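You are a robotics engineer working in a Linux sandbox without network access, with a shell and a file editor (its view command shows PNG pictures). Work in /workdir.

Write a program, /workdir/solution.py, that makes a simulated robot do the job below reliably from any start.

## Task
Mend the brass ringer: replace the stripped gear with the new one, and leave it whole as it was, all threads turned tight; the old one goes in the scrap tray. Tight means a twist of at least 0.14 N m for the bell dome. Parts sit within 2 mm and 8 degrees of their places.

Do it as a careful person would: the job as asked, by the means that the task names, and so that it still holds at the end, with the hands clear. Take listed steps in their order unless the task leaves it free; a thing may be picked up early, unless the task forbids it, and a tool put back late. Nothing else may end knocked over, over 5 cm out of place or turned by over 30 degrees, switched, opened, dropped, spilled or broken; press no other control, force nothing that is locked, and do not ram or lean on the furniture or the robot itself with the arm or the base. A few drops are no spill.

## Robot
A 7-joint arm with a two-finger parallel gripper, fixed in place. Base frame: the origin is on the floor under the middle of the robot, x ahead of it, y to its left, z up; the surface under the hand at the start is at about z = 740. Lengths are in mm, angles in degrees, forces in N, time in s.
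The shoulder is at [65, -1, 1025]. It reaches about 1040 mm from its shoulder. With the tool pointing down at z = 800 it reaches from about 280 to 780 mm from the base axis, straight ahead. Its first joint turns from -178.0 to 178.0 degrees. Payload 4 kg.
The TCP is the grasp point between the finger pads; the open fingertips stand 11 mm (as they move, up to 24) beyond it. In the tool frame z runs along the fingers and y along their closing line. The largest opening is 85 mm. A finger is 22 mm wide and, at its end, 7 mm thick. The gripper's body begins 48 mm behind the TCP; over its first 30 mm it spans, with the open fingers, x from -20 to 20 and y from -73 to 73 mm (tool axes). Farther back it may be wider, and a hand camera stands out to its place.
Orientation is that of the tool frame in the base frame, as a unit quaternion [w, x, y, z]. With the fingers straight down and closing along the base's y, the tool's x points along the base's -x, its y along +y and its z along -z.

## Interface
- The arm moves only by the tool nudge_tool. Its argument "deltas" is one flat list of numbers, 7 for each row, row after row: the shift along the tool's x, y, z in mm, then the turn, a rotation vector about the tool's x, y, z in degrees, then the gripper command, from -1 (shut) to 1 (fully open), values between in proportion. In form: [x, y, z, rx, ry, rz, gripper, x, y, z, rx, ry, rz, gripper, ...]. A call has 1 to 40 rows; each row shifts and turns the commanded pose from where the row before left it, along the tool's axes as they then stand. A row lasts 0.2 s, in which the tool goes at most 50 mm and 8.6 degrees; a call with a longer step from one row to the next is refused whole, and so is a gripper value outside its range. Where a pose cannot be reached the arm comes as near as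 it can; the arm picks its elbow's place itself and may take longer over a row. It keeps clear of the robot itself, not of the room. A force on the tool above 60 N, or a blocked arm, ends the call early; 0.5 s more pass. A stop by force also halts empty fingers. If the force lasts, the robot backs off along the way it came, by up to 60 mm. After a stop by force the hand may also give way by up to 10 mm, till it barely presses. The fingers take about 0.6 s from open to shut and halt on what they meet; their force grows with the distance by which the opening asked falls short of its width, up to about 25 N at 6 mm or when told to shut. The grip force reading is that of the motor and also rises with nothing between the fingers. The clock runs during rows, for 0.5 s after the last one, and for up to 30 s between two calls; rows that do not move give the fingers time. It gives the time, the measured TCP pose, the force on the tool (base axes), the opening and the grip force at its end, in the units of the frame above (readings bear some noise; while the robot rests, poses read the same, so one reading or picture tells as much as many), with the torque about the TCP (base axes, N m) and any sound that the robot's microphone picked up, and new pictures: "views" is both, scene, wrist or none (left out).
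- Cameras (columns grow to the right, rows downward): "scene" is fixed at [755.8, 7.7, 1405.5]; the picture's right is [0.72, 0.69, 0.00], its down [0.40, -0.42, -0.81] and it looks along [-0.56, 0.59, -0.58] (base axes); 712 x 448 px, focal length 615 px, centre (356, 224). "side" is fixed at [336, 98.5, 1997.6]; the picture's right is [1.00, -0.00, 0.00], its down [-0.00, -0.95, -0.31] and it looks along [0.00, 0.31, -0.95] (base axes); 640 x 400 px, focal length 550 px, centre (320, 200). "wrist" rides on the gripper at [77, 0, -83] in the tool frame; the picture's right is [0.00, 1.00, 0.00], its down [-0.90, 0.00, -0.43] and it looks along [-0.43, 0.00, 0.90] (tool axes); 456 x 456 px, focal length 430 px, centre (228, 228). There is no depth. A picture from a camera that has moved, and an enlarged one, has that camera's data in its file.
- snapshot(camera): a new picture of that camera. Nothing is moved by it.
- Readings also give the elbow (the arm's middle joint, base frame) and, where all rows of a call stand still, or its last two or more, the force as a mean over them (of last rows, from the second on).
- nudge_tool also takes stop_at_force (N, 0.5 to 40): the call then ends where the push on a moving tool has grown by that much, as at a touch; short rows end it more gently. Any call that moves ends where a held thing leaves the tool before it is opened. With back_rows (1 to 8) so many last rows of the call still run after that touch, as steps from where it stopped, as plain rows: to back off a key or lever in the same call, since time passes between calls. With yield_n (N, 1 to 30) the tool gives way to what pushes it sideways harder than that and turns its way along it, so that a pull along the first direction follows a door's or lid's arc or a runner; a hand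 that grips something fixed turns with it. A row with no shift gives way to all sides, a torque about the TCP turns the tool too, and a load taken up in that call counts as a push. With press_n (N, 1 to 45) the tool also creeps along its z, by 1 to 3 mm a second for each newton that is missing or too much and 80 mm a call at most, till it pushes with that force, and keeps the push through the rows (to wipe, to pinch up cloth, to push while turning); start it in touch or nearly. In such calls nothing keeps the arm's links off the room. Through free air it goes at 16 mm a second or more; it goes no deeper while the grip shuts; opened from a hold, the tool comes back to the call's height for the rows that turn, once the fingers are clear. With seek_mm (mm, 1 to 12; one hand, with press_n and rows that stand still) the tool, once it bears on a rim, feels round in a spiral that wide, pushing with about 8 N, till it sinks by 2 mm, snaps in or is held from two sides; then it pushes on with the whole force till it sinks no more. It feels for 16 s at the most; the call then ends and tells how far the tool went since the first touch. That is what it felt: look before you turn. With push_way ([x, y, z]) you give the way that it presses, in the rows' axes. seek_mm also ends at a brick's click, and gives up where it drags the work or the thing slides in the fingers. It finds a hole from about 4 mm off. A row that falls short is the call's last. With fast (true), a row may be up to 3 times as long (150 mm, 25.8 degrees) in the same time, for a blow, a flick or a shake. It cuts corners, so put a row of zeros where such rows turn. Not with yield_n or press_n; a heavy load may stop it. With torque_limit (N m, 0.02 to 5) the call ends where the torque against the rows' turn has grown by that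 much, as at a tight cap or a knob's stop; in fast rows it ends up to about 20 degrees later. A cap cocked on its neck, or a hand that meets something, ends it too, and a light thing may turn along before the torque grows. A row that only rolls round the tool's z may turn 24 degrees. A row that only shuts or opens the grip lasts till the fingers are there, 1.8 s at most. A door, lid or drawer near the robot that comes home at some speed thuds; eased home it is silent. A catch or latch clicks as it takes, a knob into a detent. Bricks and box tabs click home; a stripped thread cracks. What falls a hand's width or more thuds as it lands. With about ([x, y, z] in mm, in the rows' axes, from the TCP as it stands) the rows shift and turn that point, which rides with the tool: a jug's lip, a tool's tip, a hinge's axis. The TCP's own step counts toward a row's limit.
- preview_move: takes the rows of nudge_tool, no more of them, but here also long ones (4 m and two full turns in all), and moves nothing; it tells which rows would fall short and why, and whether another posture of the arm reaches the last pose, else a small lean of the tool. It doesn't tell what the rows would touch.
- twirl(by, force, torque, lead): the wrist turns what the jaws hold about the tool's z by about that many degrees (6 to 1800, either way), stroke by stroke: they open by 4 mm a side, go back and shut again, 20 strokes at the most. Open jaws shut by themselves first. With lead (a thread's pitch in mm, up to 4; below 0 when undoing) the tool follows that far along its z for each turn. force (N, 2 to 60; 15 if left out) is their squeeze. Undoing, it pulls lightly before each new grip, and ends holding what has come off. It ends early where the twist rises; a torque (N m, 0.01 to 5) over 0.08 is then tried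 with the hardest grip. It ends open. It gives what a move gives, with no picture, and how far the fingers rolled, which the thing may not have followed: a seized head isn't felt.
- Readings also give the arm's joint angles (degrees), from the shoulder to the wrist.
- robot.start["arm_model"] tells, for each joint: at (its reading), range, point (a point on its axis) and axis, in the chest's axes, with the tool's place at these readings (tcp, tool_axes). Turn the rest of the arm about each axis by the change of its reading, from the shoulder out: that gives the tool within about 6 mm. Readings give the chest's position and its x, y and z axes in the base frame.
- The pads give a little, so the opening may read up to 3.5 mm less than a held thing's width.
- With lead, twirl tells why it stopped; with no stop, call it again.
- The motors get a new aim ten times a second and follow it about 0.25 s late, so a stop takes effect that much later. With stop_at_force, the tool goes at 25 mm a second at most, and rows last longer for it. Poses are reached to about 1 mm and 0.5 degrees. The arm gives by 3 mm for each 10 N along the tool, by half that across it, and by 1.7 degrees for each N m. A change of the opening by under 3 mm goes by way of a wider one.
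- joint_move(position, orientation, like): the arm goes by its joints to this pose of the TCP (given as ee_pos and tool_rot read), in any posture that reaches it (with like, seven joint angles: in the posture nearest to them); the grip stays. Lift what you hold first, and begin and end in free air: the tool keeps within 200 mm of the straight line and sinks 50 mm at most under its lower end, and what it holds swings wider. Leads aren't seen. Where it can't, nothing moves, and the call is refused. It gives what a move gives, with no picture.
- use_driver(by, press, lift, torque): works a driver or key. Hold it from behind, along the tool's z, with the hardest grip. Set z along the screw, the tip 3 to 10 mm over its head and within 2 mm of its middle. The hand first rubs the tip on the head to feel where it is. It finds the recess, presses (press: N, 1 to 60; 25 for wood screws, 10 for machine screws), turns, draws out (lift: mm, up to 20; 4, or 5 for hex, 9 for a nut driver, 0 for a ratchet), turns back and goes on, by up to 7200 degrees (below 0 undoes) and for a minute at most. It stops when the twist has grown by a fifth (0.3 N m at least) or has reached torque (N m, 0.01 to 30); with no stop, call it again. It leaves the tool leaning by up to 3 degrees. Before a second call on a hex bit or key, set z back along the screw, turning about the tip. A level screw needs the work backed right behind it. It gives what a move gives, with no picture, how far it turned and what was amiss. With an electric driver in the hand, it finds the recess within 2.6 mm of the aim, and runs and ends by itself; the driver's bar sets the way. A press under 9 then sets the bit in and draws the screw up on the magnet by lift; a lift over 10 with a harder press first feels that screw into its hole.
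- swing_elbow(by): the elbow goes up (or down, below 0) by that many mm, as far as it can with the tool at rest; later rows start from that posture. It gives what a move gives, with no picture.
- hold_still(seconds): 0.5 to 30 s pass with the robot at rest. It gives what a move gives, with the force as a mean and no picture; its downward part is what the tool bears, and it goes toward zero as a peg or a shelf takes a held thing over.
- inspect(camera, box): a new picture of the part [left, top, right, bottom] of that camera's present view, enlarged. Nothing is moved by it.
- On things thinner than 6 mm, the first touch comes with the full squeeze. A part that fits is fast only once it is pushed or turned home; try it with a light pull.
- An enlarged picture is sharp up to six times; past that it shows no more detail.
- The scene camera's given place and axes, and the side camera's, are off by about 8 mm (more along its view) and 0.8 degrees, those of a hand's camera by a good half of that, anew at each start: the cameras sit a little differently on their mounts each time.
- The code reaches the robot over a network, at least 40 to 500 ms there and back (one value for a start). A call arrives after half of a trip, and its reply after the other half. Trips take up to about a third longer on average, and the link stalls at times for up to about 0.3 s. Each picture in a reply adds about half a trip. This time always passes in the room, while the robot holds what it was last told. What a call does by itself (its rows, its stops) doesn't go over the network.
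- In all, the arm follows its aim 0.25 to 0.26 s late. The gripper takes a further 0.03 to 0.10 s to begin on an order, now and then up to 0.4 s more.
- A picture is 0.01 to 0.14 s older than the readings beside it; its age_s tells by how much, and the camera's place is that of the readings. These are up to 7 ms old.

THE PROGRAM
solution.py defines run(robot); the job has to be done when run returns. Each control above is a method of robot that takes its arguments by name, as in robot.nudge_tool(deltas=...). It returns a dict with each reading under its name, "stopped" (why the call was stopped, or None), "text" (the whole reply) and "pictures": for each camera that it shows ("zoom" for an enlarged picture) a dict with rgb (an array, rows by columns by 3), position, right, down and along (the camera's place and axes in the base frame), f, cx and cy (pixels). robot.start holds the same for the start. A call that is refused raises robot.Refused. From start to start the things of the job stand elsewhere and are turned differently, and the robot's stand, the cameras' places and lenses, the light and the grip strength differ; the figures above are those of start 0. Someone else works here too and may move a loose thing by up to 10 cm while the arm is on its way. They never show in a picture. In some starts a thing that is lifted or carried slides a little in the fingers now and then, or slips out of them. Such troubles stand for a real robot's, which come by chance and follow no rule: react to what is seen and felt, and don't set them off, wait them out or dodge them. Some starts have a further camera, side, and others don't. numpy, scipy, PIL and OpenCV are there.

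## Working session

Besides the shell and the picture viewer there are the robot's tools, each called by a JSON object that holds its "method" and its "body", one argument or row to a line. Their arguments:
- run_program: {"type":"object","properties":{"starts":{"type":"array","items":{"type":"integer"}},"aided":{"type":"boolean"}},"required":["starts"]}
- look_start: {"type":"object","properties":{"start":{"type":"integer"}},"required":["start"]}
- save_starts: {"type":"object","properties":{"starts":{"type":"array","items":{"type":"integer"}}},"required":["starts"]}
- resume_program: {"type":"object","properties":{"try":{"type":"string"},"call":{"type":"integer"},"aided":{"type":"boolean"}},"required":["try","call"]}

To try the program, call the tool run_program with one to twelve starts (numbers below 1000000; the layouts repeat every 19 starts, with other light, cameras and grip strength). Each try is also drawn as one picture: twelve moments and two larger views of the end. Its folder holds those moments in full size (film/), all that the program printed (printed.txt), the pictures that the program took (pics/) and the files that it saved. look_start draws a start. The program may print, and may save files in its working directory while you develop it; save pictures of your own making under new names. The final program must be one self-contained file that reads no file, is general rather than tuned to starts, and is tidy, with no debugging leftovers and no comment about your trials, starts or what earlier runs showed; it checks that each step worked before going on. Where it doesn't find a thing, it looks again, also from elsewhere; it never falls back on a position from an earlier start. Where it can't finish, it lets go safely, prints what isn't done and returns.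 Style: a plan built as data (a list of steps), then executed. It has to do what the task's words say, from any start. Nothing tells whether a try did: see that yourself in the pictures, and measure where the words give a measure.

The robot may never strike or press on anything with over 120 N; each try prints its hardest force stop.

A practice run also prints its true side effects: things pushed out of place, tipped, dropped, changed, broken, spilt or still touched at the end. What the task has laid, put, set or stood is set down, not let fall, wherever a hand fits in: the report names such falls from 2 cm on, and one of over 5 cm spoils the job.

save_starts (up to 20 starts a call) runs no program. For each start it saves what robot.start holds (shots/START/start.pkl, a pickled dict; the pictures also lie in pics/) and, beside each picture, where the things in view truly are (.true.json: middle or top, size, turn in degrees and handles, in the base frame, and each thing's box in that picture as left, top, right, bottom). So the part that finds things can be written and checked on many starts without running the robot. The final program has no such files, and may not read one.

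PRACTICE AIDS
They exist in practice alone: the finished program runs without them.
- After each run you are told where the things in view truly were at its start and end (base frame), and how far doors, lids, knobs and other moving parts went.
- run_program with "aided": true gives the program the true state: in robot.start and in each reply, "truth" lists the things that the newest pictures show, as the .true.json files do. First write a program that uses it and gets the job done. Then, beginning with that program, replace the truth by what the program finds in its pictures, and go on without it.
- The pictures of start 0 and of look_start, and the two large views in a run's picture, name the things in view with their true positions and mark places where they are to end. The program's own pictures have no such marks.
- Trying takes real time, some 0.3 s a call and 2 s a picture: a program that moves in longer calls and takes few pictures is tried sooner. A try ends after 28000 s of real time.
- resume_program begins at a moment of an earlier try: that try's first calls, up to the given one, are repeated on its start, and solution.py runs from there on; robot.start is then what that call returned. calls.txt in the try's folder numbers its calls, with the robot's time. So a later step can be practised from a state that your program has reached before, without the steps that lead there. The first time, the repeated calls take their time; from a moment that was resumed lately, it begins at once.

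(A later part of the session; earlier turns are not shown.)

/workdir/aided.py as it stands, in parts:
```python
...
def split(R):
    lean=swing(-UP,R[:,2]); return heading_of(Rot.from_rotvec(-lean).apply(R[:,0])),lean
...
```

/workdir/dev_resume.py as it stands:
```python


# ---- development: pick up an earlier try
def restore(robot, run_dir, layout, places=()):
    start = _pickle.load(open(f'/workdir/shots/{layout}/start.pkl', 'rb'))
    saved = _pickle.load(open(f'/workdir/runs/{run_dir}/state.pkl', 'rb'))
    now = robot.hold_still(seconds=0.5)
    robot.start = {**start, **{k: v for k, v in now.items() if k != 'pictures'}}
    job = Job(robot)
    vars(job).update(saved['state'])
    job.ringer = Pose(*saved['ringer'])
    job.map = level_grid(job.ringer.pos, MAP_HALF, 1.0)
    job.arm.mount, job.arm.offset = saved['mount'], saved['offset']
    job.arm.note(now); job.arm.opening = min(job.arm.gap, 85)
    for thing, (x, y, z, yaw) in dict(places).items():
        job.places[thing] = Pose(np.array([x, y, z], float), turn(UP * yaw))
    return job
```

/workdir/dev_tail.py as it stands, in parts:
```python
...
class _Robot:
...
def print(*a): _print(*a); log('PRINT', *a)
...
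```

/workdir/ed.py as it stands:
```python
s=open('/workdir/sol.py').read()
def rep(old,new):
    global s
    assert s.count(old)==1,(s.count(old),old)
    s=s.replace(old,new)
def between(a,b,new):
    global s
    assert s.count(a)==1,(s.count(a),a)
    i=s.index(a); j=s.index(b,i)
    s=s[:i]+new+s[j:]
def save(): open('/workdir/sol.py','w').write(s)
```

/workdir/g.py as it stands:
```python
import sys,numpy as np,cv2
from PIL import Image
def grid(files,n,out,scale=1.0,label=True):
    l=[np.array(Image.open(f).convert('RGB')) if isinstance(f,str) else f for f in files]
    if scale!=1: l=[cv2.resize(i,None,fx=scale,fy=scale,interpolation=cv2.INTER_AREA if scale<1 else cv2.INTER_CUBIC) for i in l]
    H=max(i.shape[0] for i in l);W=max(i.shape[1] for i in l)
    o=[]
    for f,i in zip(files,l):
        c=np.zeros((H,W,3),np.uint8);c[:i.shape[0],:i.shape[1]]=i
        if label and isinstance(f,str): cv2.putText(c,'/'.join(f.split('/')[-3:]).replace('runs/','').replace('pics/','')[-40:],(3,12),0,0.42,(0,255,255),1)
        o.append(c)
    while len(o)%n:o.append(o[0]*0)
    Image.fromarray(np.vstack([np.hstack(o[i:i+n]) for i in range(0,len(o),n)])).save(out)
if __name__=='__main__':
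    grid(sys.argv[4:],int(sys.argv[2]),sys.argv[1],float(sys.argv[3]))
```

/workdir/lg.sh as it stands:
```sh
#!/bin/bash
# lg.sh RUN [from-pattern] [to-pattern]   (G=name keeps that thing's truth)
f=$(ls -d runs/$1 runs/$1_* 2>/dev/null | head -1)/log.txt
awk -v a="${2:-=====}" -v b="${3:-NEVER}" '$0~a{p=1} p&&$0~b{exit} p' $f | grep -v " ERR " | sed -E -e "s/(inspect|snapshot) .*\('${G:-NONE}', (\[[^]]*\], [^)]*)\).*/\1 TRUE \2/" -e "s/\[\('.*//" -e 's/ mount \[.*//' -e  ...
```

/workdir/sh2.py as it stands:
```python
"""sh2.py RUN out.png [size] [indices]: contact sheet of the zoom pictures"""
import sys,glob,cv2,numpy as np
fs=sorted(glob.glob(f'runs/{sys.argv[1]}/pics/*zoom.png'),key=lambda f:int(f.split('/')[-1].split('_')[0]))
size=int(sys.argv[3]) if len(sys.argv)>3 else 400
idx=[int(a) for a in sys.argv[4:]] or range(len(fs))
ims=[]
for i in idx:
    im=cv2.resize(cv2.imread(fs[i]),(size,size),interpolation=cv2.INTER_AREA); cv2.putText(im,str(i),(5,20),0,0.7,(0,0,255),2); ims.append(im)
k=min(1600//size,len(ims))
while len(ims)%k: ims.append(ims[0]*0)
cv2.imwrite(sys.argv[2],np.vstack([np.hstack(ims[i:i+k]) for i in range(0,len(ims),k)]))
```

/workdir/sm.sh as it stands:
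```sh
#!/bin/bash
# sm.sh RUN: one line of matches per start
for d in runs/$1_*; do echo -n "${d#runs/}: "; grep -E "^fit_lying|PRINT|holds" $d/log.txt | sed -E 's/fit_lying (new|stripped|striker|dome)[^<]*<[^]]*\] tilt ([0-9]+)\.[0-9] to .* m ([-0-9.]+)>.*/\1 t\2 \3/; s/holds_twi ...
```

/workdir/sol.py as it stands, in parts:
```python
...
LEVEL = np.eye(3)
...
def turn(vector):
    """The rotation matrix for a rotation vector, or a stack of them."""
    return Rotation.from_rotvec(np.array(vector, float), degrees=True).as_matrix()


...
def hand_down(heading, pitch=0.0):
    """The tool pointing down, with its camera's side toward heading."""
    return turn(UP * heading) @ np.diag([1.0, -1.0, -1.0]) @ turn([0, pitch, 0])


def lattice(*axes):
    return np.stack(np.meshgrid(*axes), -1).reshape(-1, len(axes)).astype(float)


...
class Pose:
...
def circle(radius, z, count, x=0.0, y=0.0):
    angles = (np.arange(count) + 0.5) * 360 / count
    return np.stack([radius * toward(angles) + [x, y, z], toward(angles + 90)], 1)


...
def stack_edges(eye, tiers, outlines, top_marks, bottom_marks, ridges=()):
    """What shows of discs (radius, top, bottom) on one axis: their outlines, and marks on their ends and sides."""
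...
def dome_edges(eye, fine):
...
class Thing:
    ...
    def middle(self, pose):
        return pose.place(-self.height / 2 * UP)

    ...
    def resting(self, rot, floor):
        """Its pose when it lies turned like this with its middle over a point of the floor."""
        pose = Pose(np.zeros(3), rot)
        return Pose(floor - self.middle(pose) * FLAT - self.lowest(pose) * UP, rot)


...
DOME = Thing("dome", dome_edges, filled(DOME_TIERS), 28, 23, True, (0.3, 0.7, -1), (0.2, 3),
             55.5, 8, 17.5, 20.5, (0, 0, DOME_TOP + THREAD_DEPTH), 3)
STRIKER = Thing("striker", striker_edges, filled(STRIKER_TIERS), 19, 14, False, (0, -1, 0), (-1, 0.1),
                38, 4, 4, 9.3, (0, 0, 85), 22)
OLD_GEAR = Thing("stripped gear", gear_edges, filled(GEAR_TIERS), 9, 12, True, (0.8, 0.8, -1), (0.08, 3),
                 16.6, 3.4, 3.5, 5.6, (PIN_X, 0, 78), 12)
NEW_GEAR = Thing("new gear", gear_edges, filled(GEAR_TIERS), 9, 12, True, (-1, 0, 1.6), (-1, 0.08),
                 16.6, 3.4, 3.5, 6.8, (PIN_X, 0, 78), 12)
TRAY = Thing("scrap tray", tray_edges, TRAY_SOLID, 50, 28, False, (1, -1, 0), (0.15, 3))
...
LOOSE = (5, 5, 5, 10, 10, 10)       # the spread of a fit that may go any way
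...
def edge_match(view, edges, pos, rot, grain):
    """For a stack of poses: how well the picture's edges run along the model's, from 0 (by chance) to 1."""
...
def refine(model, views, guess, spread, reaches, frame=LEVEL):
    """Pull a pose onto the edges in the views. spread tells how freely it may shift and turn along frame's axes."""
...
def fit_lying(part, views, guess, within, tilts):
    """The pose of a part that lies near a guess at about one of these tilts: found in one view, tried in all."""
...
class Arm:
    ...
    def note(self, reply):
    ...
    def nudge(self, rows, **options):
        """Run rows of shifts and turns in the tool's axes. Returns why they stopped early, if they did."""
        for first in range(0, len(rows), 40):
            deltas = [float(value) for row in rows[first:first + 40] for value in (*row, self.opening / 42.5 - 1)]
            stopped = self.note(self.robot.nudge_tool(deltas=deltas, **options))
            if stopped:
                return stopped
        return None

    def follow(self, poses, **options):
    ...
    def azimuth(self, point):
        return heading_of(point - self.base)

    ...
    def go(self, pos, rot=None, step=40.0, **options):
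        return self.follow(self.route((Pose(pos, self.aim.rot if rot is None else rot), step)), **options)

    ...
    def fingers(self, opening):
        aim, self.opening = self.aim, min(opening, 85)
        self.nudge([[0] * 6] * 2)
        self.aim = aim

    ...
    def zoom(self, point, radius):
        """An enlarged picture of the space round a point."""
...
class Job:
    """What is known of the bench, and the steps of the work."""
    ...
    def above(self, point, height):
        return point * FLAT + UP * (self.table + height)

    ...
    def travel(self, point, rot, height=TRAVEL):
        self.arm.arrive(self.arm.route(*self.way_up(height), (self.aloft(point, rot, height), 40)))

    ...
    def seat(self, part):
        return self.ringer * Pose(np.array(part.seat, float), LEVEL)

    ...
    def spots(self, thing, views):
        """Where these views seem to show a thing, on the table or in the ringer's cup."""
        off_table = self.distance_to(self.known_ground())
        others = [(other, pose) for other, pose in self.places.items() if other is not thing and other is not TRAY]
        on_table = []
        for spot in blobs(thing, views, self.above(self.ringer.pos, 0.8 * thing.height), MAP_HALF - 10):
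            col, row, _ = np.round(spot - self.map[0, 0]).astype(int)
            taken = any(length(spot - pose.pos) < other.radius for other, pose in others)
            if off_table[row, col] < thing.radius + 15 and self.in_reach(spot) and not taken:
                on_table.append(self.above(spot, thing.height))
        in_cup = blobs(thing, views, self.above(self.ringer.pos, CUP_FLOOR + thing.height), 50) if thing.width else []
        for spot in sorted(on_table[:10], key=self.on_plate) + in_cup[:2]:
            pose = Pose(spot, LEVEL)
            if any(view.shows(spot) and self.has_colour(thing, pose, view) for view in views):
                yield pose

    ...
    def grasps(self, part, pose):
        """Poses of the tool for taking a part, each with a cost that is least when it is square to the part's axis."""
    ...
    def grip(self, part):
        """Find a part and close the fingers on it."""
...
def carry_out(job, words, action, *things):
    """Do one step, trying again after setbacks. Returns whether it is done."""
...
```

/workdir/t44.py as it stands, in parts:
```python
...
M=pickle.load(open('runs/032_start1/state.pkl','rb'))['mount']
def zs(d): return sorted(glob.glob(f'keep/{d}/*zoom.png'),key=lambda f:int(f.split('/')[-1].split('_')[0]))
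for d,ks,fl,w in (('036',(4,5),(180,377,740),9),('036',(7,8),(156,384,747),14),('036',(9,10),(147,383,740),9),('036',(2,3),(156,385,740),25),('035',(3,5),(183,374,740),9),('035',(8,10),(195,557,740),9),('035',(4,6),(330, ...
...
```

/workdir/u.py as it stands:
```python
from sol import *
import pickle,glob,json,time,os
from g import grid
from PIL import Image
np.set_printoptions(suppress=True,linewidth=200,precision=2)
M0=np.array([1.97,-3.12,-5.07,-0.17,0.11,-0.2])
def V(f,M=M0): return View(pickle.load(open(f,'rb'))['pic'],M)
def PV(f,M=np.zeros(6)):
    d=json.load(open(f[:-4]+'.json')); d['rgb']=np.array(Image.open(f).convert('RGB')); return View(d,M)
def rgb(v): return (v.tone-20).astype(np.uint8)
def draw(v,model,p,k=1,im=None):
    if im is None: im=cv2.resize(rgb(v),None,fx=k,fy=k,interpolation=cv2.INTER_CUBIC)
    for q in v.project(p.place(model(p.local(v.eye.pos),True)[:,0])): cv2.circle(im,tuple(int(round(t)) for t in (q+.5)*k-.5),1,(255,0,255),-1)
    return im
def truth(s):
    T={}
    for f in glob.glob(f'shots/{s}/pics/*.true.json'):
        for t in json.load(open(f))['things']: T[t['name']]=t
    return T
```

```bash
cd /workdir; cp sol.py sol_v3.py; ./sm.sh 038; G="stripped gear" W=170 ./lg.sh 038_start10 "===== put the stripped" "===== inspect the" | grep -v "^fit " | head -50
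```

```text
038_start10: new t0 0.04;new t69 0.12;new t0 0.99;striker t0 0.86;stripped t0 0.83;put the stripped gear in the scrap tray: something is in the way of the stripped gear;put the stripped gear in the scrap tray: the stripped gear has left the fingers;stripped t178 0.08;stripped t179 0.86;stripped t179 0.84;new t0 0.98;new t0 0.98;striker t2 0.90;striker t0 0.86;dome t1 0.92;put the dome on and screw it tight: the dome is no longer where it was;dome t1 0.08;dome t87 0.08;dome t1 0.91;dome t2 0.92;True ;dome t0 0.91;The ringer is mended.;

038_start12: new t0 0.98;striker t0 0.87;stripped t0 0.83;stripped t0 0.87;new t0 0.98;new t0 0.97;striker t1 0.92;striker t0 0.88;dome t2 0.93;dome t0 0.93;True ;dome t0 0.92;The ringer is mended.;

038_start13: new t2 0.04;new t96 0.14;new t0 0.98;striker t1 0.89;stripped t0 0.86;stripped t0 0.85;new t0 0.98;new t0 0.98;striker t1 0.88;striker t1 0.88;dome t1 0.94;dome t2 0.93;True ;dome t2 0.93;The ringer is mended.;

038_start14: new t0 0.97;striker t0 0.88;stripped t0 0.80;stripped t0 0.86;new t0 0.97;new t0 0.95;striker t0 0.94;striker t0 0.85;dome t3 0.92;dome t3 0.92;True ;dome t3 0.89;The ringer is mended.;

038_start16: new t2 0.04;new t89 0.20;new t0 0.98;set the dome aside: the dome has left the fingers;dome t1 0.18;dome t3 0.63;striker t0 0.88;stripped t0 0.83;stripped t0 0.87;new t0 0.98;new t0 0.94;striker t0 0.91;striker t0 0.87;dome t1 0.92;dome t1 0.92;True ;dome t0 0.92;The ringer is mended.;

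038_start18: new t2 0.04;new t70 0.11;new t0 0.97;striker t0 0.89;stripped t0 0.83;stripped t0 0.87;new t0 0.97;new t0 0.94;striker t0 0.89;striker t0 0.88;dome t2 0.92;put the dome on and screw it tight: the dome is no longer where it was;dome t1 0.07;dome t105 0.08;dome t1 0.91;dome t3 0.93;True ;dome t3 0.92;The ringer is mended.;

038_start8: new t1 0.04;new t70 0.10;new t0 0.98;striker t0 0.88;stripped t0 0.84;stripped t0 0.87;new t0 0.98;new t0 0.97;striker t0 0.93;striker t0 0.87;dome t2 0.91;dome t3 0.93;True ;dome t0 0.92;The ringer is mended.;

===== put the stripped gear in the scrap tray 75
  #76 228.2 nudge 4  [246.5, 467.7, 889.5] F [0.3, 0.1, -0.2] gap 50.2 j7 -64.5  
  #77 inspect TRUE [246.0, 468.0, 812.0], 0, 0.0
fit_lying stripped gear -> <[245.71 467.73 818.36] tilt 0.2 to -116 x -7.3 m 0.83> 0.6s
measure  stripped gear -> <[245.71 467.73 818.36] tilt 0.2 to -116 x -7.3 m 0.83> 
choose_grasp  stripped gear -> <[245.72 467.74 837.22] tilt 0.0 to 0 x 0.2> 
  #78 230.5 nudge 2  [246.1, 467.5, 889.4] F [-0.3, 0.4, 0.1] gap 28.5 j7 -64.6  
  #79 231.3 nudge 1  [246.6, 466.2, 885.2] F [-0.3, 0.0, -0.7] gap 28.5 j7 -64.4  
  #80 232.1 nudge 1  [246.9, 467.3, 885.3] F [0.3, 0.5, -0.9] gap 28.5 j7 -64.4  
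  #81 233.5 nudge 4 {sf: 6} [245.6, 467.4, 864.1] F [0.4, 0.2, -0.7] gap 28.5 j7 -64.4  
  #82 inspect TRUE [246.0, 468.0, 812.0], 0, 0.0
  #83 236.4 nudge 9 {sf: 4} [245.7, 467.5, 836.2] F [0.4, 0.2, -0.2] gap 28.5 j7 -64.2  
  #84 237.8 nudge 2  [245.7, 467.6, 836.1] F [-0.3, -0.4, 0.2] gap 16.5 j7 -64.2  
choose_setting  stripped gear -> <[432.25 433.82 774.09] tilt 0.0 to 23 x -59.8> 
  #85 245.9 nudge 17  [433.0, 433.9, 805.7] F [-0.2, -1.3, 1.1] gap 16.5 j7 -95.7  
  #86 246.7 nudge 14 {sf: 3} [433.1, 434.1, 806.6] F [0.5, 0.2, 0.6] gap 16.0 j7 -95.8  STOP 2: the held thing left the tool; the commanded pose is now the measured one
PRINT put the stripped gear in the scrap tray: something is in the way of the stripped gear
choose_setting  stripped gear -> <[432.25 433.82 774.09] tilt 0.0 to 23 x -59.8> 
  #87 249.9 nudge 5  [432.4, 433.1, 804.1] F [1.3, -0.7, -0.3] gap 13.2 j7 -95.7  
PRINT put the stripped gear in the scrap tray: the stripped gear has left the fingers
  #88 254.0 nudge 17  [433.3, 433.2, 884.1] F [-0.5, 0.3, 0.0] gap 13.2 j7 -45.3  
  #89 inspect TRUE [444.0, 439.0, 750.0], 180, -61.0
fit_lying stripped gear -> <[440.07 438.71 739.94] tilt 178.2 to -22 x 5.7 m 0.08> 0.6s
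  #90 257.3 nudge 10  [432.2, 433.8, 884.3] F [0.6, 0.1, 0.0] gap 13.2 j7 -110.7  
  #91 inspect TRUE [444.0, 439.0, 750.0], 180, -61.0
fit_lying stripped gear -> <[443.36 439.05 743.76] tilt 179.8 to 133 x 65.9 m 0.86> 18.4s
measure  stripped gear -> <[443.36 439.05 743.76] tilt 179.8 to 133 x 65.9 m 0.86> 
choose_grasp  stripped gear -> <[443.41 438.99 769.62] tilt 179.8 to 133 x 86.5> 
  #92 278.2 nudge 2  [432.2, 433.8, 884.5] F [-0.2, 0.0, -0.1] gap 29.2 j7 -110.5  
  #93 283.1 nudge 21  [445.2, 439.3, 884.5] F [-0.5, -1.1, -0.3] gap 29.2 j7 30.6  
  #94 284.1 nudge 2  [444.8, 439.0, 839.1] F [-0.3, -1.1, 0.4] gap 29.2 j7 29.8  
  #95 286.5 nudge 9 {sf: 6} [444.3, 439.6, 796.3] F [0.5, 0.3, 0.0] gap 29.2 j7 29.1  
  #96 inspect TRUE [444.0, 439.0, 750.0], 180, -61.0
  #97 289.6 nudge 9 {sf: 4} [445.0, 439.7, 768.4] F [0.7, -0.3, -0.5] gap 29.2 j7 28.8  
  #98 290.4 nudge 1  [444.9, 439.5, 769.4] F [0.2, -0.3, 0.9] gap 29.2 j7 28.8  
  #99 291.8 nudge 2  [445.0, 439.6, 769.7] F [0.2, 0.9, 2.6] gap 16.4 j7 29.2  
choose_setting  stripped gear -> <[432.63 433.42 770.04] tilt 0.0 to -134 x 90.2> 
  #100 294.9 nudge 7  [432.9, 433.4, 801.0] F [-0.1, -0.3, 0.2] gap 16.4 j7 31.3  
  #101 298.0 nudge 14 {sf: 3} [433.5, 433.4, 769.8] F [1.1, 0.2, 0.7] gap 16.4 j7 30.9  STOP 13
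  #102 299.2 nudge 2  [433.4, 433.4, 769.7] F [0.1, 0.1, -0.4] gap 29.0 j7 30.9  
  #103 301.8 nudge 10  [434.1, 432.2, 884.4] F [0.9, -0.2, -0.4] gap 29.0 j7 32.7  
  #104 305.9 nudge 17  [433.1, 432.9, 949.8] F [0.3, -0.2, 0.1] gap 29.0 j7 -46.6  
  #105 inspect TRUE [434.0, 433.0, 750.0], 180, -56.0
measure  scrap tray -> <[432.35 432.78 762.18] tilt 1.2 to -2 x 0.0 m 0.98> 
  #106 307.6 nudge 2  [433.5, 433.5, 884.2] F [-0.7, -0.4, -0.3] gap 29.0 j7 -46.3  
  #107 inspect TRUE [434.0, 433.0, 750.0], 180, -56.0
fit_lying stripped gear -> <[433.49 432.41 744.82] tilt 179.9 to 169 x 11.4 m 0.84> 0.8s
measure  stripped gear -> <[433.49 432.41 744.82] tilt 179.9 to 169 x 11.4 m 0.84> 
ringer <[229.49 467.92 739.95] tilt 0.0 to -30 x 0.2 m 0.47> table 739.9457329509372 offset [-0.88 -0.14  0.36]
```

```bash
cd /workdir && for s in 8 10 13 16 18; do grep -m2 -E "^fit_lying new" runs/038_start$s/log.txt | tail -1; grep -m1 "^ringer" runs/038_start$s/log.txt | cut -c1-60; done; G="bell dome" W=170 ./lg.sh 038_start16 "===== set the dome" "===== set the striker" | grep -v "^fit " | head -30
python - <<'E'
import glob,cv2,numpy as np
ims=[]
def zs(s): return sorted(glob.glob(f'runs/038_start{s}/pics/*zoom.png'),key=lambda f:int(f.split('/')[-1].split('_')[0]))
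for s,k in ((8,3),(10,3),(13,3),(16,3),(18,3),(16,4),(16,6),(16,7),(16,8),(16,9)):
    im=cv2.resize(cv2.imread(zs(s)[k]),(300,300),interpolation=cv2.INTER_AREA); cv2.putText(im,f'{s}/{k}',(5,20),0,0.7,(0,0,255),2); ims.append(im)
cv2.imwrite('v/a.png',np.vstack([np.hstack(ims[:5]),np.hstack(ims[5:])]))
E
```

```text
fit_lying new gear -> <[325.64 504.33 738.64] tilt 70.7 to 180 x 34.5 m 0.10> 21.1s
ringer <[279.61 518.25 739.76] tilt 0.0 to -57 x 0.0 m 0.47>
fit_lying new gear -> <[274.18 452.99 740.86] tilt 69.1 to 180 x 7.9 m 0.12> 22.2s
ringer <[229.49 467.92 739.95] tilt 0.0 to -30 x 0.2 m 0.47>
fit_lying new gear -> <[323.77 463.42 743.99] tilt 96.4 to 0 x -107.1 m 0.14> 21.4s
ringer <[280.15 468.03 740.8 ] tilt 0.0 to 45 x 0.6 m 0.44> 
fit_lying new gear -> <[373.34 438.68 745.6 ] tilt 89.5 to 0 x -88.3 m 0.20> 20.6s
ringer <[329.98 466.8  739.72] tilt 0.0 to -68 x 0.2 m 0.44>
fit_lying new gear -> <[273.96 452.89 741.71] tilt 70.6 to 180 x 52.3 m 0.11> 22.8s
ringer <[229.01 467.74 739.82] tilt 0.0 to 27 x 0.1 m 0.46> 
===== set the dome aside 60
free_spot  dome -> [229.98 391.8  739.72] 
choose_setting  dome -> <[229.77 391.76 762.99] tilt 0.0 to -179 x -149.8> 
  #61 186.5 nudge 13  [308.8, 455.1, 863.0] F [1.0, -0.5, 0.2] gap 47.7 j7 116.6  STOP 7: the held thing left the tool; the commanded pose is now the measured one
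PRINT set the dome aside: the dome has left the fingers
  #62 193.8 nudge 34  [309.8, 455.3, 899.3] F [0.4, -0.3, -0.1] gap 47.7 j7 -61.7  
  #63 inspect TRUE [330.0, 468.0, 829.0], 0, 59.0
fit_lying dome -> <[319.44 463.55 828.81] tilt 1.3 to -115 x -0.3 m 0.18> 0.5s
  #64 197.0 nudge 10  [309.4, 455.6, 899.0] F [0.4, 0.5, 0.0] gap 47.7 j7 -126.4  
  #65 inspect TRUE [330.0, 468.0, 829.0], 0, 59.0
fit_lying dome -> <[330.8  466.99 839.28] tilt 3.2 to 2 x 0.5 m 0.63> 10.8s
measure  dome -> <[330.8  466.99 839.28] tilt 3.2 to 2 x 0.5 m 0.63> 
choose_grasp  dome -> <[329.83 466.95 838.64] tilt 0.0 to 0 x 0.2> 
  #66 209.4 nudge 2  [309.8, 455.3, 899.0] F [0.5, 0.2, 0.7] gap 67.9 j7 -126.2  
  #67 212.0 nudge 10  [330.7, 467.7, 885.0] F [0.6, 0.6, -0.3] gap 67.9 j7 -60.3  
  #68 212.8 nudge 1  [330.5, 467.6, 885.1] F [0.1, -0.4, -0.4] gap 67.9 j7 -60.4  
  #69 214.1 nudge 4 {sf: 6} [331.5, 467.7, 866.7] F [0.0, 1.5, -0.8] gap 67.9 j7 -60.2  
  #70 inspect TRUE [330.0, 468.0, 829.0], 0, 59.0
  #71 216.8 nudge 9 {sf: 4} [329.9, 467.3, 838.4] F [-0.6, -0.4, 0.9] gap 67.9 j7 -60.3  
  #72 218.5 nudge 2  [329.9, 467.9, 838.6] F [0.0, -0.4, 2.5] gap 55.6 j7 -60.3  
free_spot  dome -> [229.98 391.8  739.72] 
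choose_setting  dome -> <[228.7  391.87 763.86] tilt 0.0 to 119 x 0.2> 
  #73 225.1 nudge 13  [228.9, 391.8, 797.9] F [-0.1, 0.2, 0.4] gap 55.6 j7 -67.4  
  #74 228.5 nudge 15 {sf: 3} [229.9, 393.4, 761.7] F [0.3, -0.1, -0.2] gap 55.6 j7 -67.3  STOP 14
  #75 229.7 nudge 2  [229.9, 393.5, 761.7] F [0.4, 0.6, -0.3] gap 67.5 j7 -67.3  
  #76 232.3 nudge 10  [229.1, 393.5, 885.2] F [0.3, 0.5, -0.6] gap 67.5 j7 -67.0  
ringer <[329.98 466.8  739.72] tilt 0.0 to -68 x 0.2 m 0.44> table 739.7171481322783 offset [-0.41 -0.7   0.2 ]
```

View /workdir/v/a.png

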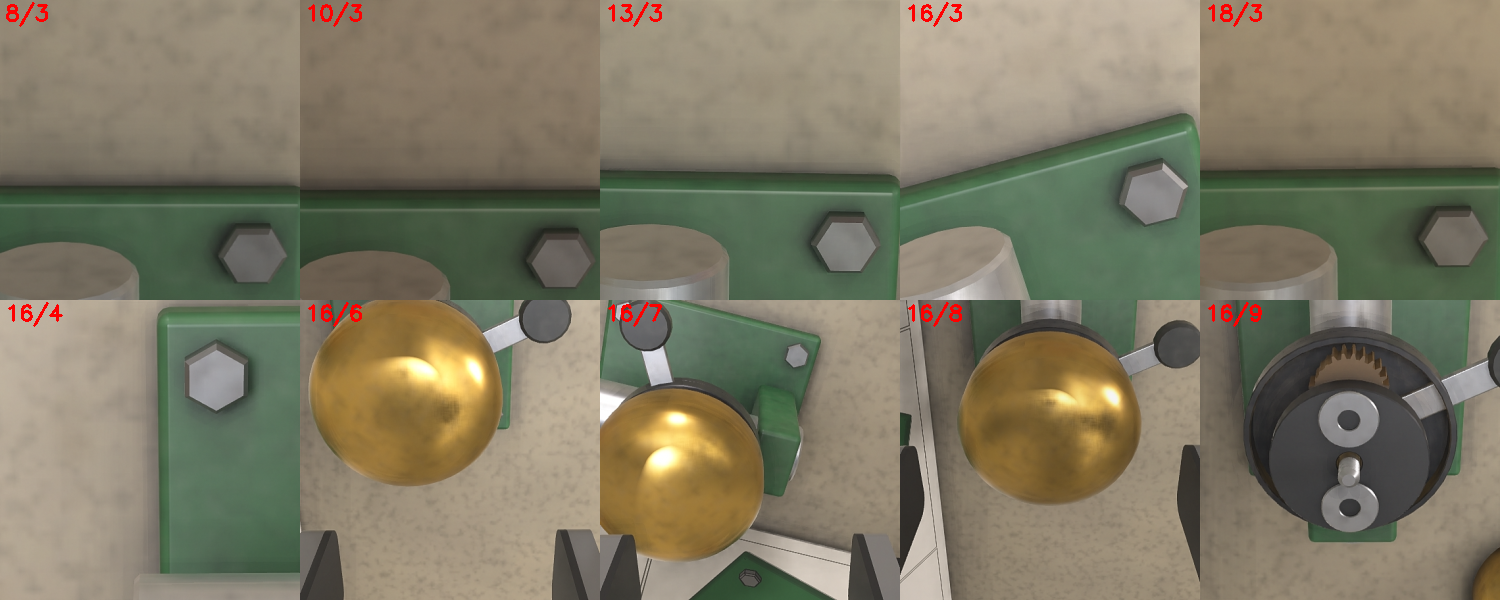

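```bash
cd /workdir && python - <<'E'
from ed import *
rep("sorted(on_table[:10], key=self.on_plate)","sorted(on_table[:10], key=partial(self.on_plate, margin=8))")
rep('''            stopped = self.note(self.robot.nudge_tool(deltas=deltas, **options))
            if stopped:
''','''            stopped = self.note(self.robot.nudge_tool(deltas=deltas, **options))
            if stopped and self.held:       # if the part is slipping out, the fingers need a moment to tell
                self.note(self.robot.hold_still(seconds=0.5))
            if stopped:
''')
save()
E
grep -E "^=====|^measure +(scrap|striker|dome|new)" runs/038_start12/log.txt | cut -c1-110; grep -n "arm.reply\|\.reply" sol.py
```

```text
===== survey the ringer 0
===== find the scrap tray and the new gear 18
measure  scrap tray -> <[537.88 381.8  767.45] tilt 0.2 to -161 x 0.1 m 0.97> 
measure  new gear -> <[311.42 331.63 752.55] tilt 0.1 to -172 x 0.7 m 0.98> 
===== unscrew the dome 22
===== set the dome aside 51
===== set the striker aside 55
measure  striker -> <[331.3  417.48 825.74] tilt 0.4 to -108 x 0.1 m 0.87> 
===== put the stripped gear in the scrap tray 68
measure  scrap tray -> <[538.76 382.01 769.15] tilt 0.7 to -13 x -0.1 m 0.97> 
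===== inspect the bare pin 85
===== fit the new gear 90
measure  new gear -> <[311.52 331.58 752.52] tilt 0.1 to -131 x -14.3 m 0.98> 
measure  new gear -> <[346.88 417.12 818.49] tilt 0.1 to -102 x 1.1 m 0.97> 
===== fit the striker 111
measure  striker -> <[215.16 417.15 754.57] tilt 1.4 to 97 x 15.3 m 0.92> 
measure  striker -> <[331.12 417.06 825.72] tilt 0.2 to -170 x 0.4 m 0.88> 
===== put the dome on and screw it tight 134
measure  dome -> <[405.85 317.67 764.34] tilt 2.0 to -163 x -0.2 m 0.93> 
measure  dome -> <[330.88 417.37 840.37] tilt 0.4 to -123 x 0.8 m 0.93> 
measure  dome -> <[330.7  417.19 836.92] tilt 0.7 to -117 x -0.6 m 0.92> 
===== take the hand away 174
662:        self.reply = reply
894:        arm.note(arm.reply)
1353:            if arm.reply["ft_torque"][2] > TIGHT:
1355:        twist = arm.reply["ft_torque"][2]
1367:            self.undone = max(self.undone - abs(arm.reply["fingers rolled"]) / 360 * THREAD_PITCH, 0)
```

```bash
cd /workdir && cat > xlib.py <<'E'

def flip(job, part, where, pitch1=55, pitch2=-62, height=85):
    arm = job.arm
    def some(part, pose):
        return [(t, c) for t, c in Job.grasps(job, part, pose) if abs(np.degrees(np.arcsin((pose.axis @ t.rot)[0])) - pitch1) < 6]
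    job.grasps = some
    try: job.grip(part)
    finally: del job.grasps
    where = np.array([*where, 0.0])
    h = arm.azimuth(where) + 180 - 60
    job.travel(where, hand_down(h, 0), 150)
    arm.go(job.above(where, 150), hand_down(h, pitch2))
    arm.go(job.above(where, height), step=10, stop_at_force=5)
    drop(job)
def drop(job):
    arm = job.arm
    part, arm.held = arm.held, None
    arm.fingers(part.width + 12); arm.lost = part
def setup(robot):
    robot = _Robot(robot)
    job = restore(robot, '038_start12', 12, {DOME: (405.9, 317.7, 763, 0), STRIKER: (215.2, 417.2, 754, 15), TRAY: (538, 382, 768, 0), OLD_GEAR: (538, 383, 756, 0)})
    job.places[NEW_GEAR] = job.seat(NEW_GEAR); job.dome_is_off = True
    return job
E
cat > x3.py <<'E'
def run(robot):
    job = setup(robot)
    carry_out(job, 'flip', flip, STRIKER, (190, 430))
    carry_out(job, 'locate', Job.locate, STRIKER)
    carry_out(job, 'flip', flip, DOME, (420, 330))
    carry_out(job, 'locate', Job.locate, DOME)
E
cat sol.py dev_tail.py dev_resume.py xlib.py x3.py > solution.py
```

```text
(no output)
```

{"method": "resume_program", "body": {
  "try": "038_start12",
  "call": 111,
  "aided": true
}}

```text
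start 12: the program ran to its end; ended at 425 s after 46 calls; force stops 0; side effects: none; picture: runs/039_start12/film.png
truly, at the start (base frame, mm): new gear middle [310.0, 332.0, 746.0], turned -142.0 degrees; bell dome middle [330.0, 418.0, 826.0], turned 0.0 degrees; scrap tray top [535.0, 383.0, 744.0], turned 0.0 degrees; scrap tray middle [535.0, 383.0, 754.0], turned 0.0 degrees; leaflet middle [344.0, 572.0, 873.0], turned -1.0 degrees; swarf magnet middle [695.0, 353.0, 751.0], turned 0.0 degrees
truly, at the end (base frame, mm): new gear middle [346.0, 418.0, 812.0], turned -172.0 degrees; bell striker middle [110.0, 333.0, 758.0], turned 66.0 degrees; bell dome middle [401.0, 327.0, 752.0], turned 53.0 degrees; stripped gear middle [538.0, 383.0, 750.0], turned -60.0 degrees; scrap tray top [535.0, 383.0, 744.0], turned 0.0 degrees; scrap tray middle [535.0, 383.0, 754.0], turned 0.0 degrees; leaflet middle [344.0, 572.0, 873.0], turned -1.0 degrees; swarf magnet middle [695.0, 353.0, 751.0], turned 0.0 degrees; brush wheel middle [734.0, 438.0, 765.0], turned 0.0 degrees; wiper pad middle [760.0, 343.0, 754.0], turned 0.0 degrees; brush stand middle [793.0, 438.0, 754.0], turned 0.0 degrees; brush wheel middle [802.0, 438.0, 765.0], turned 0.0 degrees
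```

```bash
cd /workdir && G="bell striker" W=170 ./lg.sh 039 | grep -v "^fit \|nudge" | head -24;  G="bell dome" W=170 ./lg.sh 039 | grep -v "^fit \|nudge" | tail -9; python sh2.py 039_start12 v/a.png 400; mkdir -p keep/039; cp runs/039_start12/pics/*zoom.* keep/039/
```

```text
===== flip 1
  #3 inspect TRUE [214.0, 418.0, 747.0], 0, 15.0
fit_lying striker -> <[215.31 417.16 755.76] tilt 0.4 to -149 x 15.3 m 0.94> 1.3s
measure  striker -> <[215.31 417.16 755.76] tilt 0.4 to -149 x 15.3 m 0.94> 
choose_grasp  striker -> <[207.69 419.18 766.01] tilt 130.0 to -15 x -14.7> 
  #8 inspect TRUE [214.0, 418.0, 747.0], 0, 15.0
ringer <[331.25 417.4  740.37] tilt 0.0 to 15 x 0.1> table 740.3650430447748 offset [ 0.61 -0.54  0.06]
===== locate 15
  #18 inspect 
fit_lying striker -> <[180.54 433.57 739.78] tilt 177.0 to -55 x 0.0 m 0.03> 1.2s
  #20 inspect 
fit_lying striker -> <[180.25 409.59 746.05] tilt 94.2 to -69 x 25.0 m 0.01> 27.5s
measure  striker -> None 
  #22 snapshot TRUE [110.0, 333.0, 758.0], 90, 66.0
  #24 snapshot TRUE [110.0, 333.0, 758.0], 90, 66.0
  #26 inspect TRUE [110.0, 333.0, 758.0], 90, 66.0
fit_lying striker -> <[113.03 328.19 754.72] tilt 0.6 to 102 x 47.9 m 0.11> 0.8s
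  #28 inspect TRUE [110.0, 333.0, 758.0], 90, 66.0
fit_lying striker -> <[117.15 330.1  758.24] tilt 90.1 to -24 x -114.5 m 0.54> 27.2s
measure  striker -> <[117.47 330.15 759.16] tilt 90.1 to -24 x -114.5 m 0.54> 
ringer <[331.25 417.4  740.37] tilt 0.0 to 15 x 0.1> table 740.3650430447748 offset [ 0.61 -0.54  0.06]
===== flip 28
  #30 inspect TRUE [110.0, 333.0, 758.0], 90, 66.0
fit_lying dome -> <[405.24 317.51 763.  ] tilt 2.3 to -156 x -1.7 m 0.94> 0.3s
  #35 inspect TRUE [405.0, 318.0, 752.0], 0, 34.0
ringer <[331.25 417.4  740.37] tilt 0.0 to 15 x 0.1> table 740.3650430447748 offset [ 0.61 -0.54  0.06]
===== locate 41
  #44 inspect TRUE [401.0, 327.0, 752.0], 180, 53.0
fit_lying dome -> <[409.95 328.7  742.28] tilt 176.3 to -114 x -0.4 m 0.31> 0.4s
  #46 inspect TRUE [401.0, 327.0, 752.0], 180, 53.0
fit_lying dome -> <[402.55 325.94 739.5 ] tilt 176.5 to -27 x 103.1 m 0.58> 9.0s
measure  dome -> <[403.21 325.98 741.09] tilt 176.5 to -27 x 103.1 m 0.58> 
ringer <[331.25 417.4  740.37] tilt 0.0 to 15 x 0.1> table 740.3650430447748 offset [ 0.61 -0.54  0.06]
```

View /workdir/v/a.png

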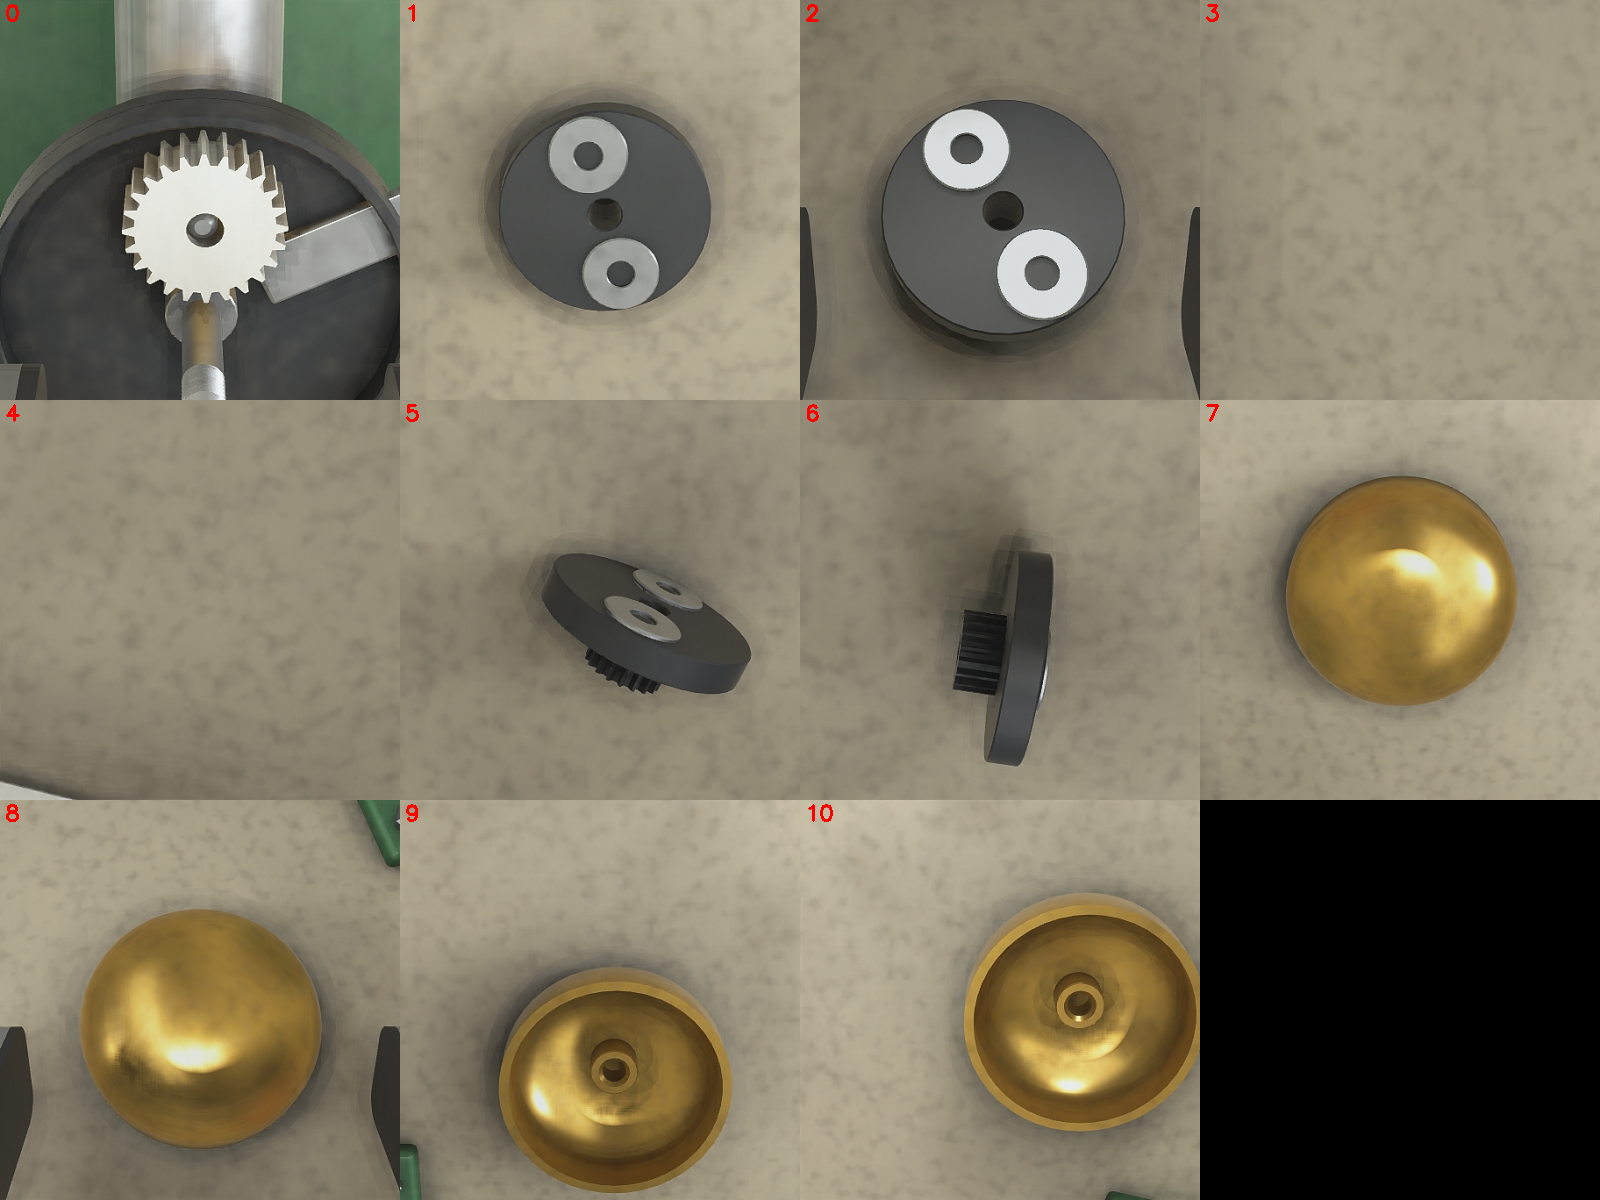

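```bash
cd /workdir && cat > t48.py <<'E'
from u import *
import sol
M=pickle.load(open('runs/038_start12/state.pkl','rb'))['mount']
def zs(d): return sorted(glob.glob(f'keep/{d}/*zoom.png'),key=lambda f:int(f.split('/')[-1].split('_')[0]))
ims=[]
v=[PV(zs('039')[k],M) for k in (5,6)]
q=fit_lying(STRIKER,v,STRIKER.resting(LEVEL,np.array([110,333,740.])),8,(90,)); print(STRIKER.middle(q),q.tilt,q.match)
ims+=[draw(w,striker_edges,q,700/w.size[0]) for w in v]
v=[PV(zs('039')[k],M) for k in (9,10)]
q=fit_lying(DOME,v,DOME.resting(LEVEL,np.array([402,327,740.])),8,(180,)); print(DOME.middle(q),q.tilt,q.match)
ims+=[draw(w,dome_edges,q,700/w.size[0]) for w in v]
Image.fromarray(np.vstack([np.hstack(ims[:2]),np.hstack(ims[2:])])).save('v/a.png')
# circles: best (r,z) in the dome's frame for each view
for rs,zs_ in ((np.arange(24,29,0.2),[-23]),(np.arange(2,7,0.2),np.arange(-23,-5,0.5))):
    sc=[]
    for r in rs:
        for z in zs_:
            sh=lattice(*[np.arange(-1,1.1,0.25)]*2,[0])
            sc.append((np.mean([edge_match(w,circle(r,z,40),q.pos+sh,np.repeat(q.rot[None],len(sh),0),0.15).max() for w in v]),r,z))
    print([tuple(np.round(s,2).tolist()) for s in sorted(sc,reverse=True)[:12]])
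E
python t48.py
```

```text
[110.7  332.93 758.1 ] 90.29617766919544 0.533418302990025
[401.96 326.32 751.  ] 176.59073228717403 0.5652926435406086
[(0.85, 26.0, -23.0), (0.79, 25.8, -23.0), (0.78, 26.2, -23.0), (0.75, 28.4, -23.0), (0.74, 26.8, -23.0), (0.72, 28.6, -23.0), (0.72, 28.2, -23.0), (0.72, 27.0, -23.0), (0.71, 27.6, -23.0), (0.71, 26.6, -23.0), (0.7, 27.4, -23.0), (0.69, 25.6, -23.0)]
[(0.92, 5.6, -14.0), (0.92, 5.6, -13.5), (0.92, 5.8, -9.5), (0.92, 5.8, -10.5), (0.91, 5.6, -12.5), (0.91, 5.8, -11.5), (0.91, 5.8, -10.0), (0.91, 5.6, -13.0), (0.91, 5.8, -11.0), (0.91, 3.2, -9.0), (0.91, 3.2, -8.0), (0.91, 3.2, -9.5)]
```

View /workdir/v/a.png

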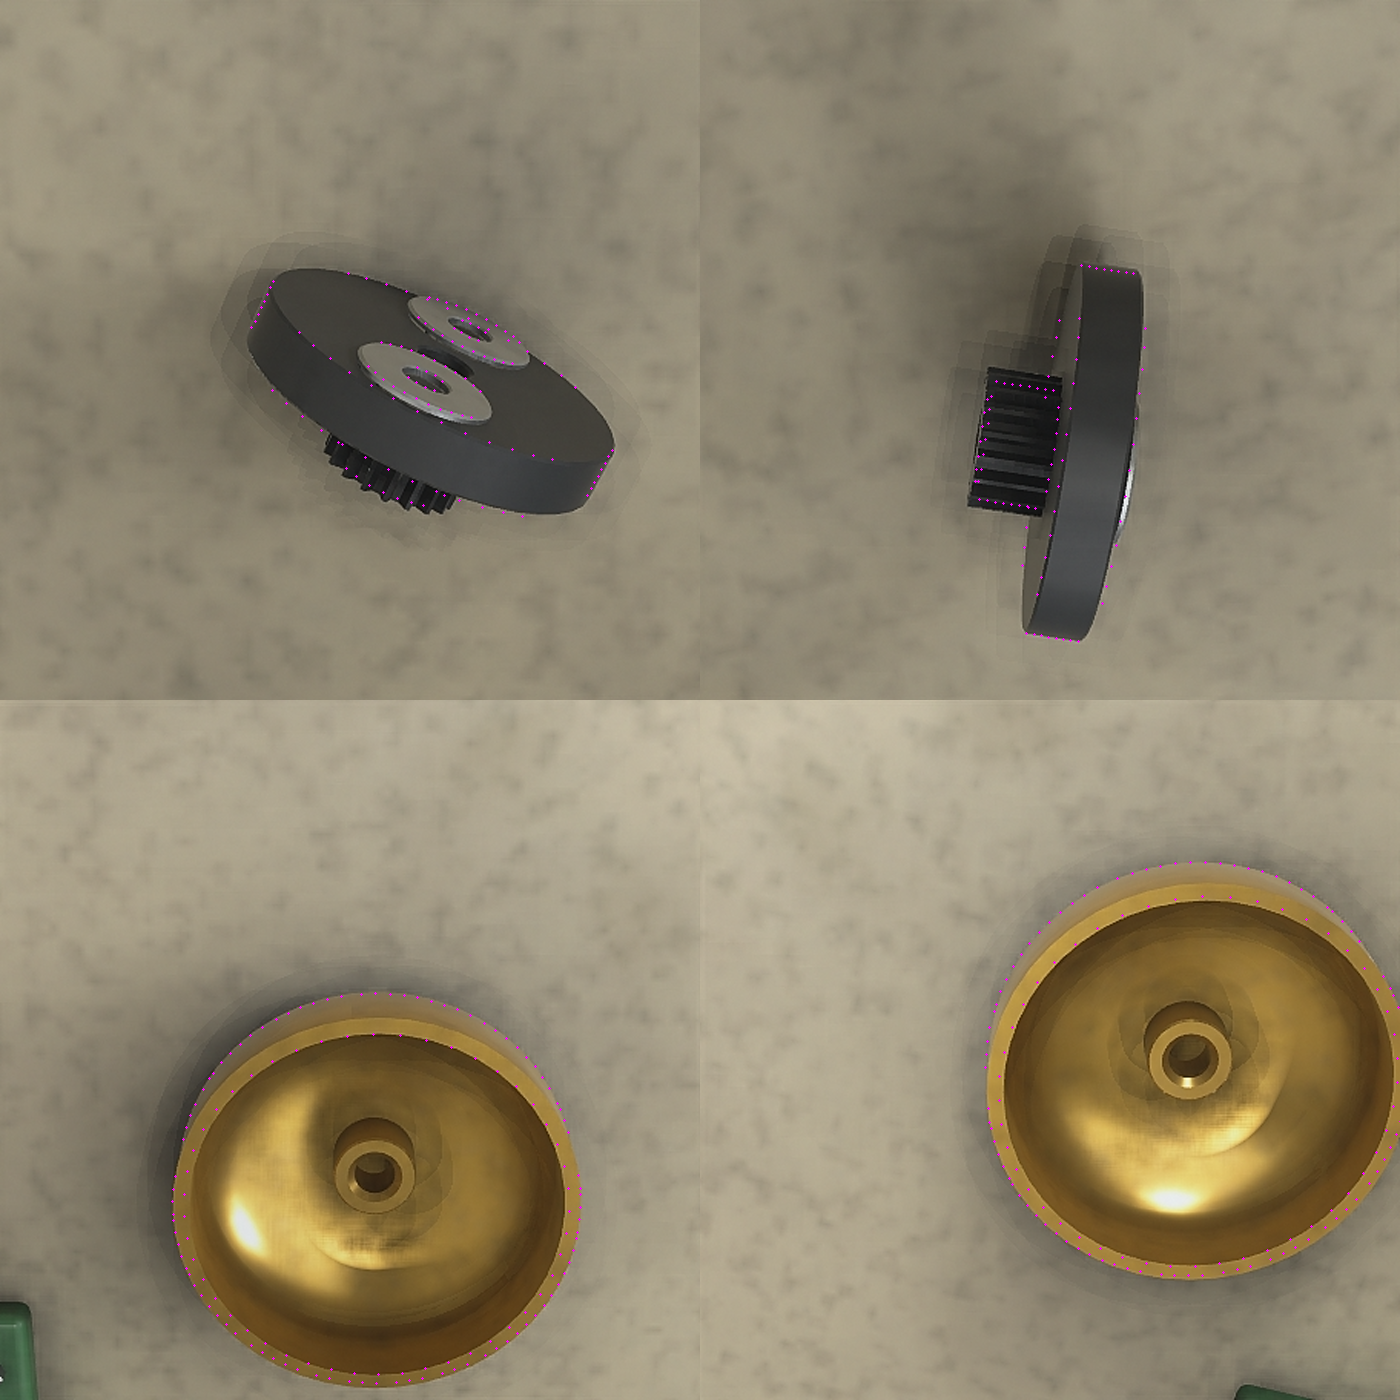

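```bash
cd /workdir && cat > t49.py <<'E'
from u import *
import sol, itertools
M=pickle.load(open('runs/038_start12/state.pkl','rb'))['mount']
def zs(d): return sorted(glob.glob(f'keep/{d}/*zoom.png'),key=lambda f:int(f.split('/')[-1].split('_')[0]))
v=[PV(zs('039')[k],M) for k in (9,10)]
q=Pose(np.array([402,326.5,740.]),turn([180,0,0]))
res=[]
for ri in (25.6,25.8,26.0):
  for zb in np.arange(-12,-6.9,1):
    def model(eye,fine): 
        e=dome_edges(eye,fine)[:90]
        return np.concatenate([e,circle(ri,-23,48),circle(5.7,zb,24),circle(3.1,zb,16)])
    ps=[refine(model,[w],q,(5,5,5,.1,.1,.1),(3,2,1.5,1,.7,.5,.4)) for w in v]
    res.append((round(np.mean([p.match for p in ps]),2),ri,zb,[p.pos.round(1).tolist() for p in ps]))
for r in sorted(res,reverse=True)[:4]: print(r)
v=[PV(zs('039')[k],M) for k in (5,6)]
q=fit_lying(STRIKER,v,STRIKER.resting(LEVEL,np.array([110,333,740.])),8,(90,))
res=[]
for top,bot,hub,end in itertools.product((-0.9,-1.3,-1.7),(-6.8,-7.2,-7.6),(6.6,7.0,7.3),(-14,-14.5)):
    tiers=(18.8,top,bot),(hub,bot,end)
    def model(eye,fine):
        washers = [circle(radius, 0, count, x) for x in (-11.5, 11.5) for radius, count in ((6.95, 36), (2.45, 16))]
        return stack_edges(eye, tiers, [circle(18.8, 0, 48), circle(hub, 0, 24)], washers, [circle(3, -14, 16)])
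    ps=[refine(model,[w],q,LOOSE,(1.5,1,.7,.5,.4,.3)) for w in v]
    res.append((round(np.mean([p.match for p in ps]),2),top,bot,hub,end,[round(p.match,2) for p in ps]))
for r in sorted(res,reverse=True)[:6]: print(r)
E
python t49.py
```

```text
(np.float64(0.87), 25.8, np.float64(-10.0), [[401.8, 326.5, 739.9], [401.4, 326.5, 739.6]])
(np.float64(0.87), 25.6, np.float64(-10.0), [[401.9, 326.5, 740.1], [401.5, 326.2, 740.3]])
(np.float64(0.85), 25.8, np.float64(-11.0), [[401.8, 326.5, 739.9], [401.4, 326.5, 739.7]])
(np.float64(0.85), 25.6, np.float64(-11.0), [[401.9, 326.5, 740.1], [401.5, 326.3, 740.3]])
(np.float64(0.82), -0.9, -6.8, 7.0, -14, [np.float64(0.77), np.float64(0.87)])
(np.float64(0.82), -0.9, -6.8, 7.0, -14.5, [np.float64(0.82), np.float64(0.81)])
(np.float64(0.82), -1.3, -6.8, 7.0, -14.5, [np.float64(0.8), np.float64(0.85)])
(np.float64(0.81), -1.3, -7.2, 7.0, -14.5, [np.float64(0.74), np.float64(0.87)])
(np.float64(0.8), -0.9, -7.2, 7.0, -14.5, [np.float64(0.78), np.float64(0.81)])
(np.float64(0.78), -0.9, -6.8, 7.3, -14.5, [np.float64(0.79), np.float64(0.77)])
```

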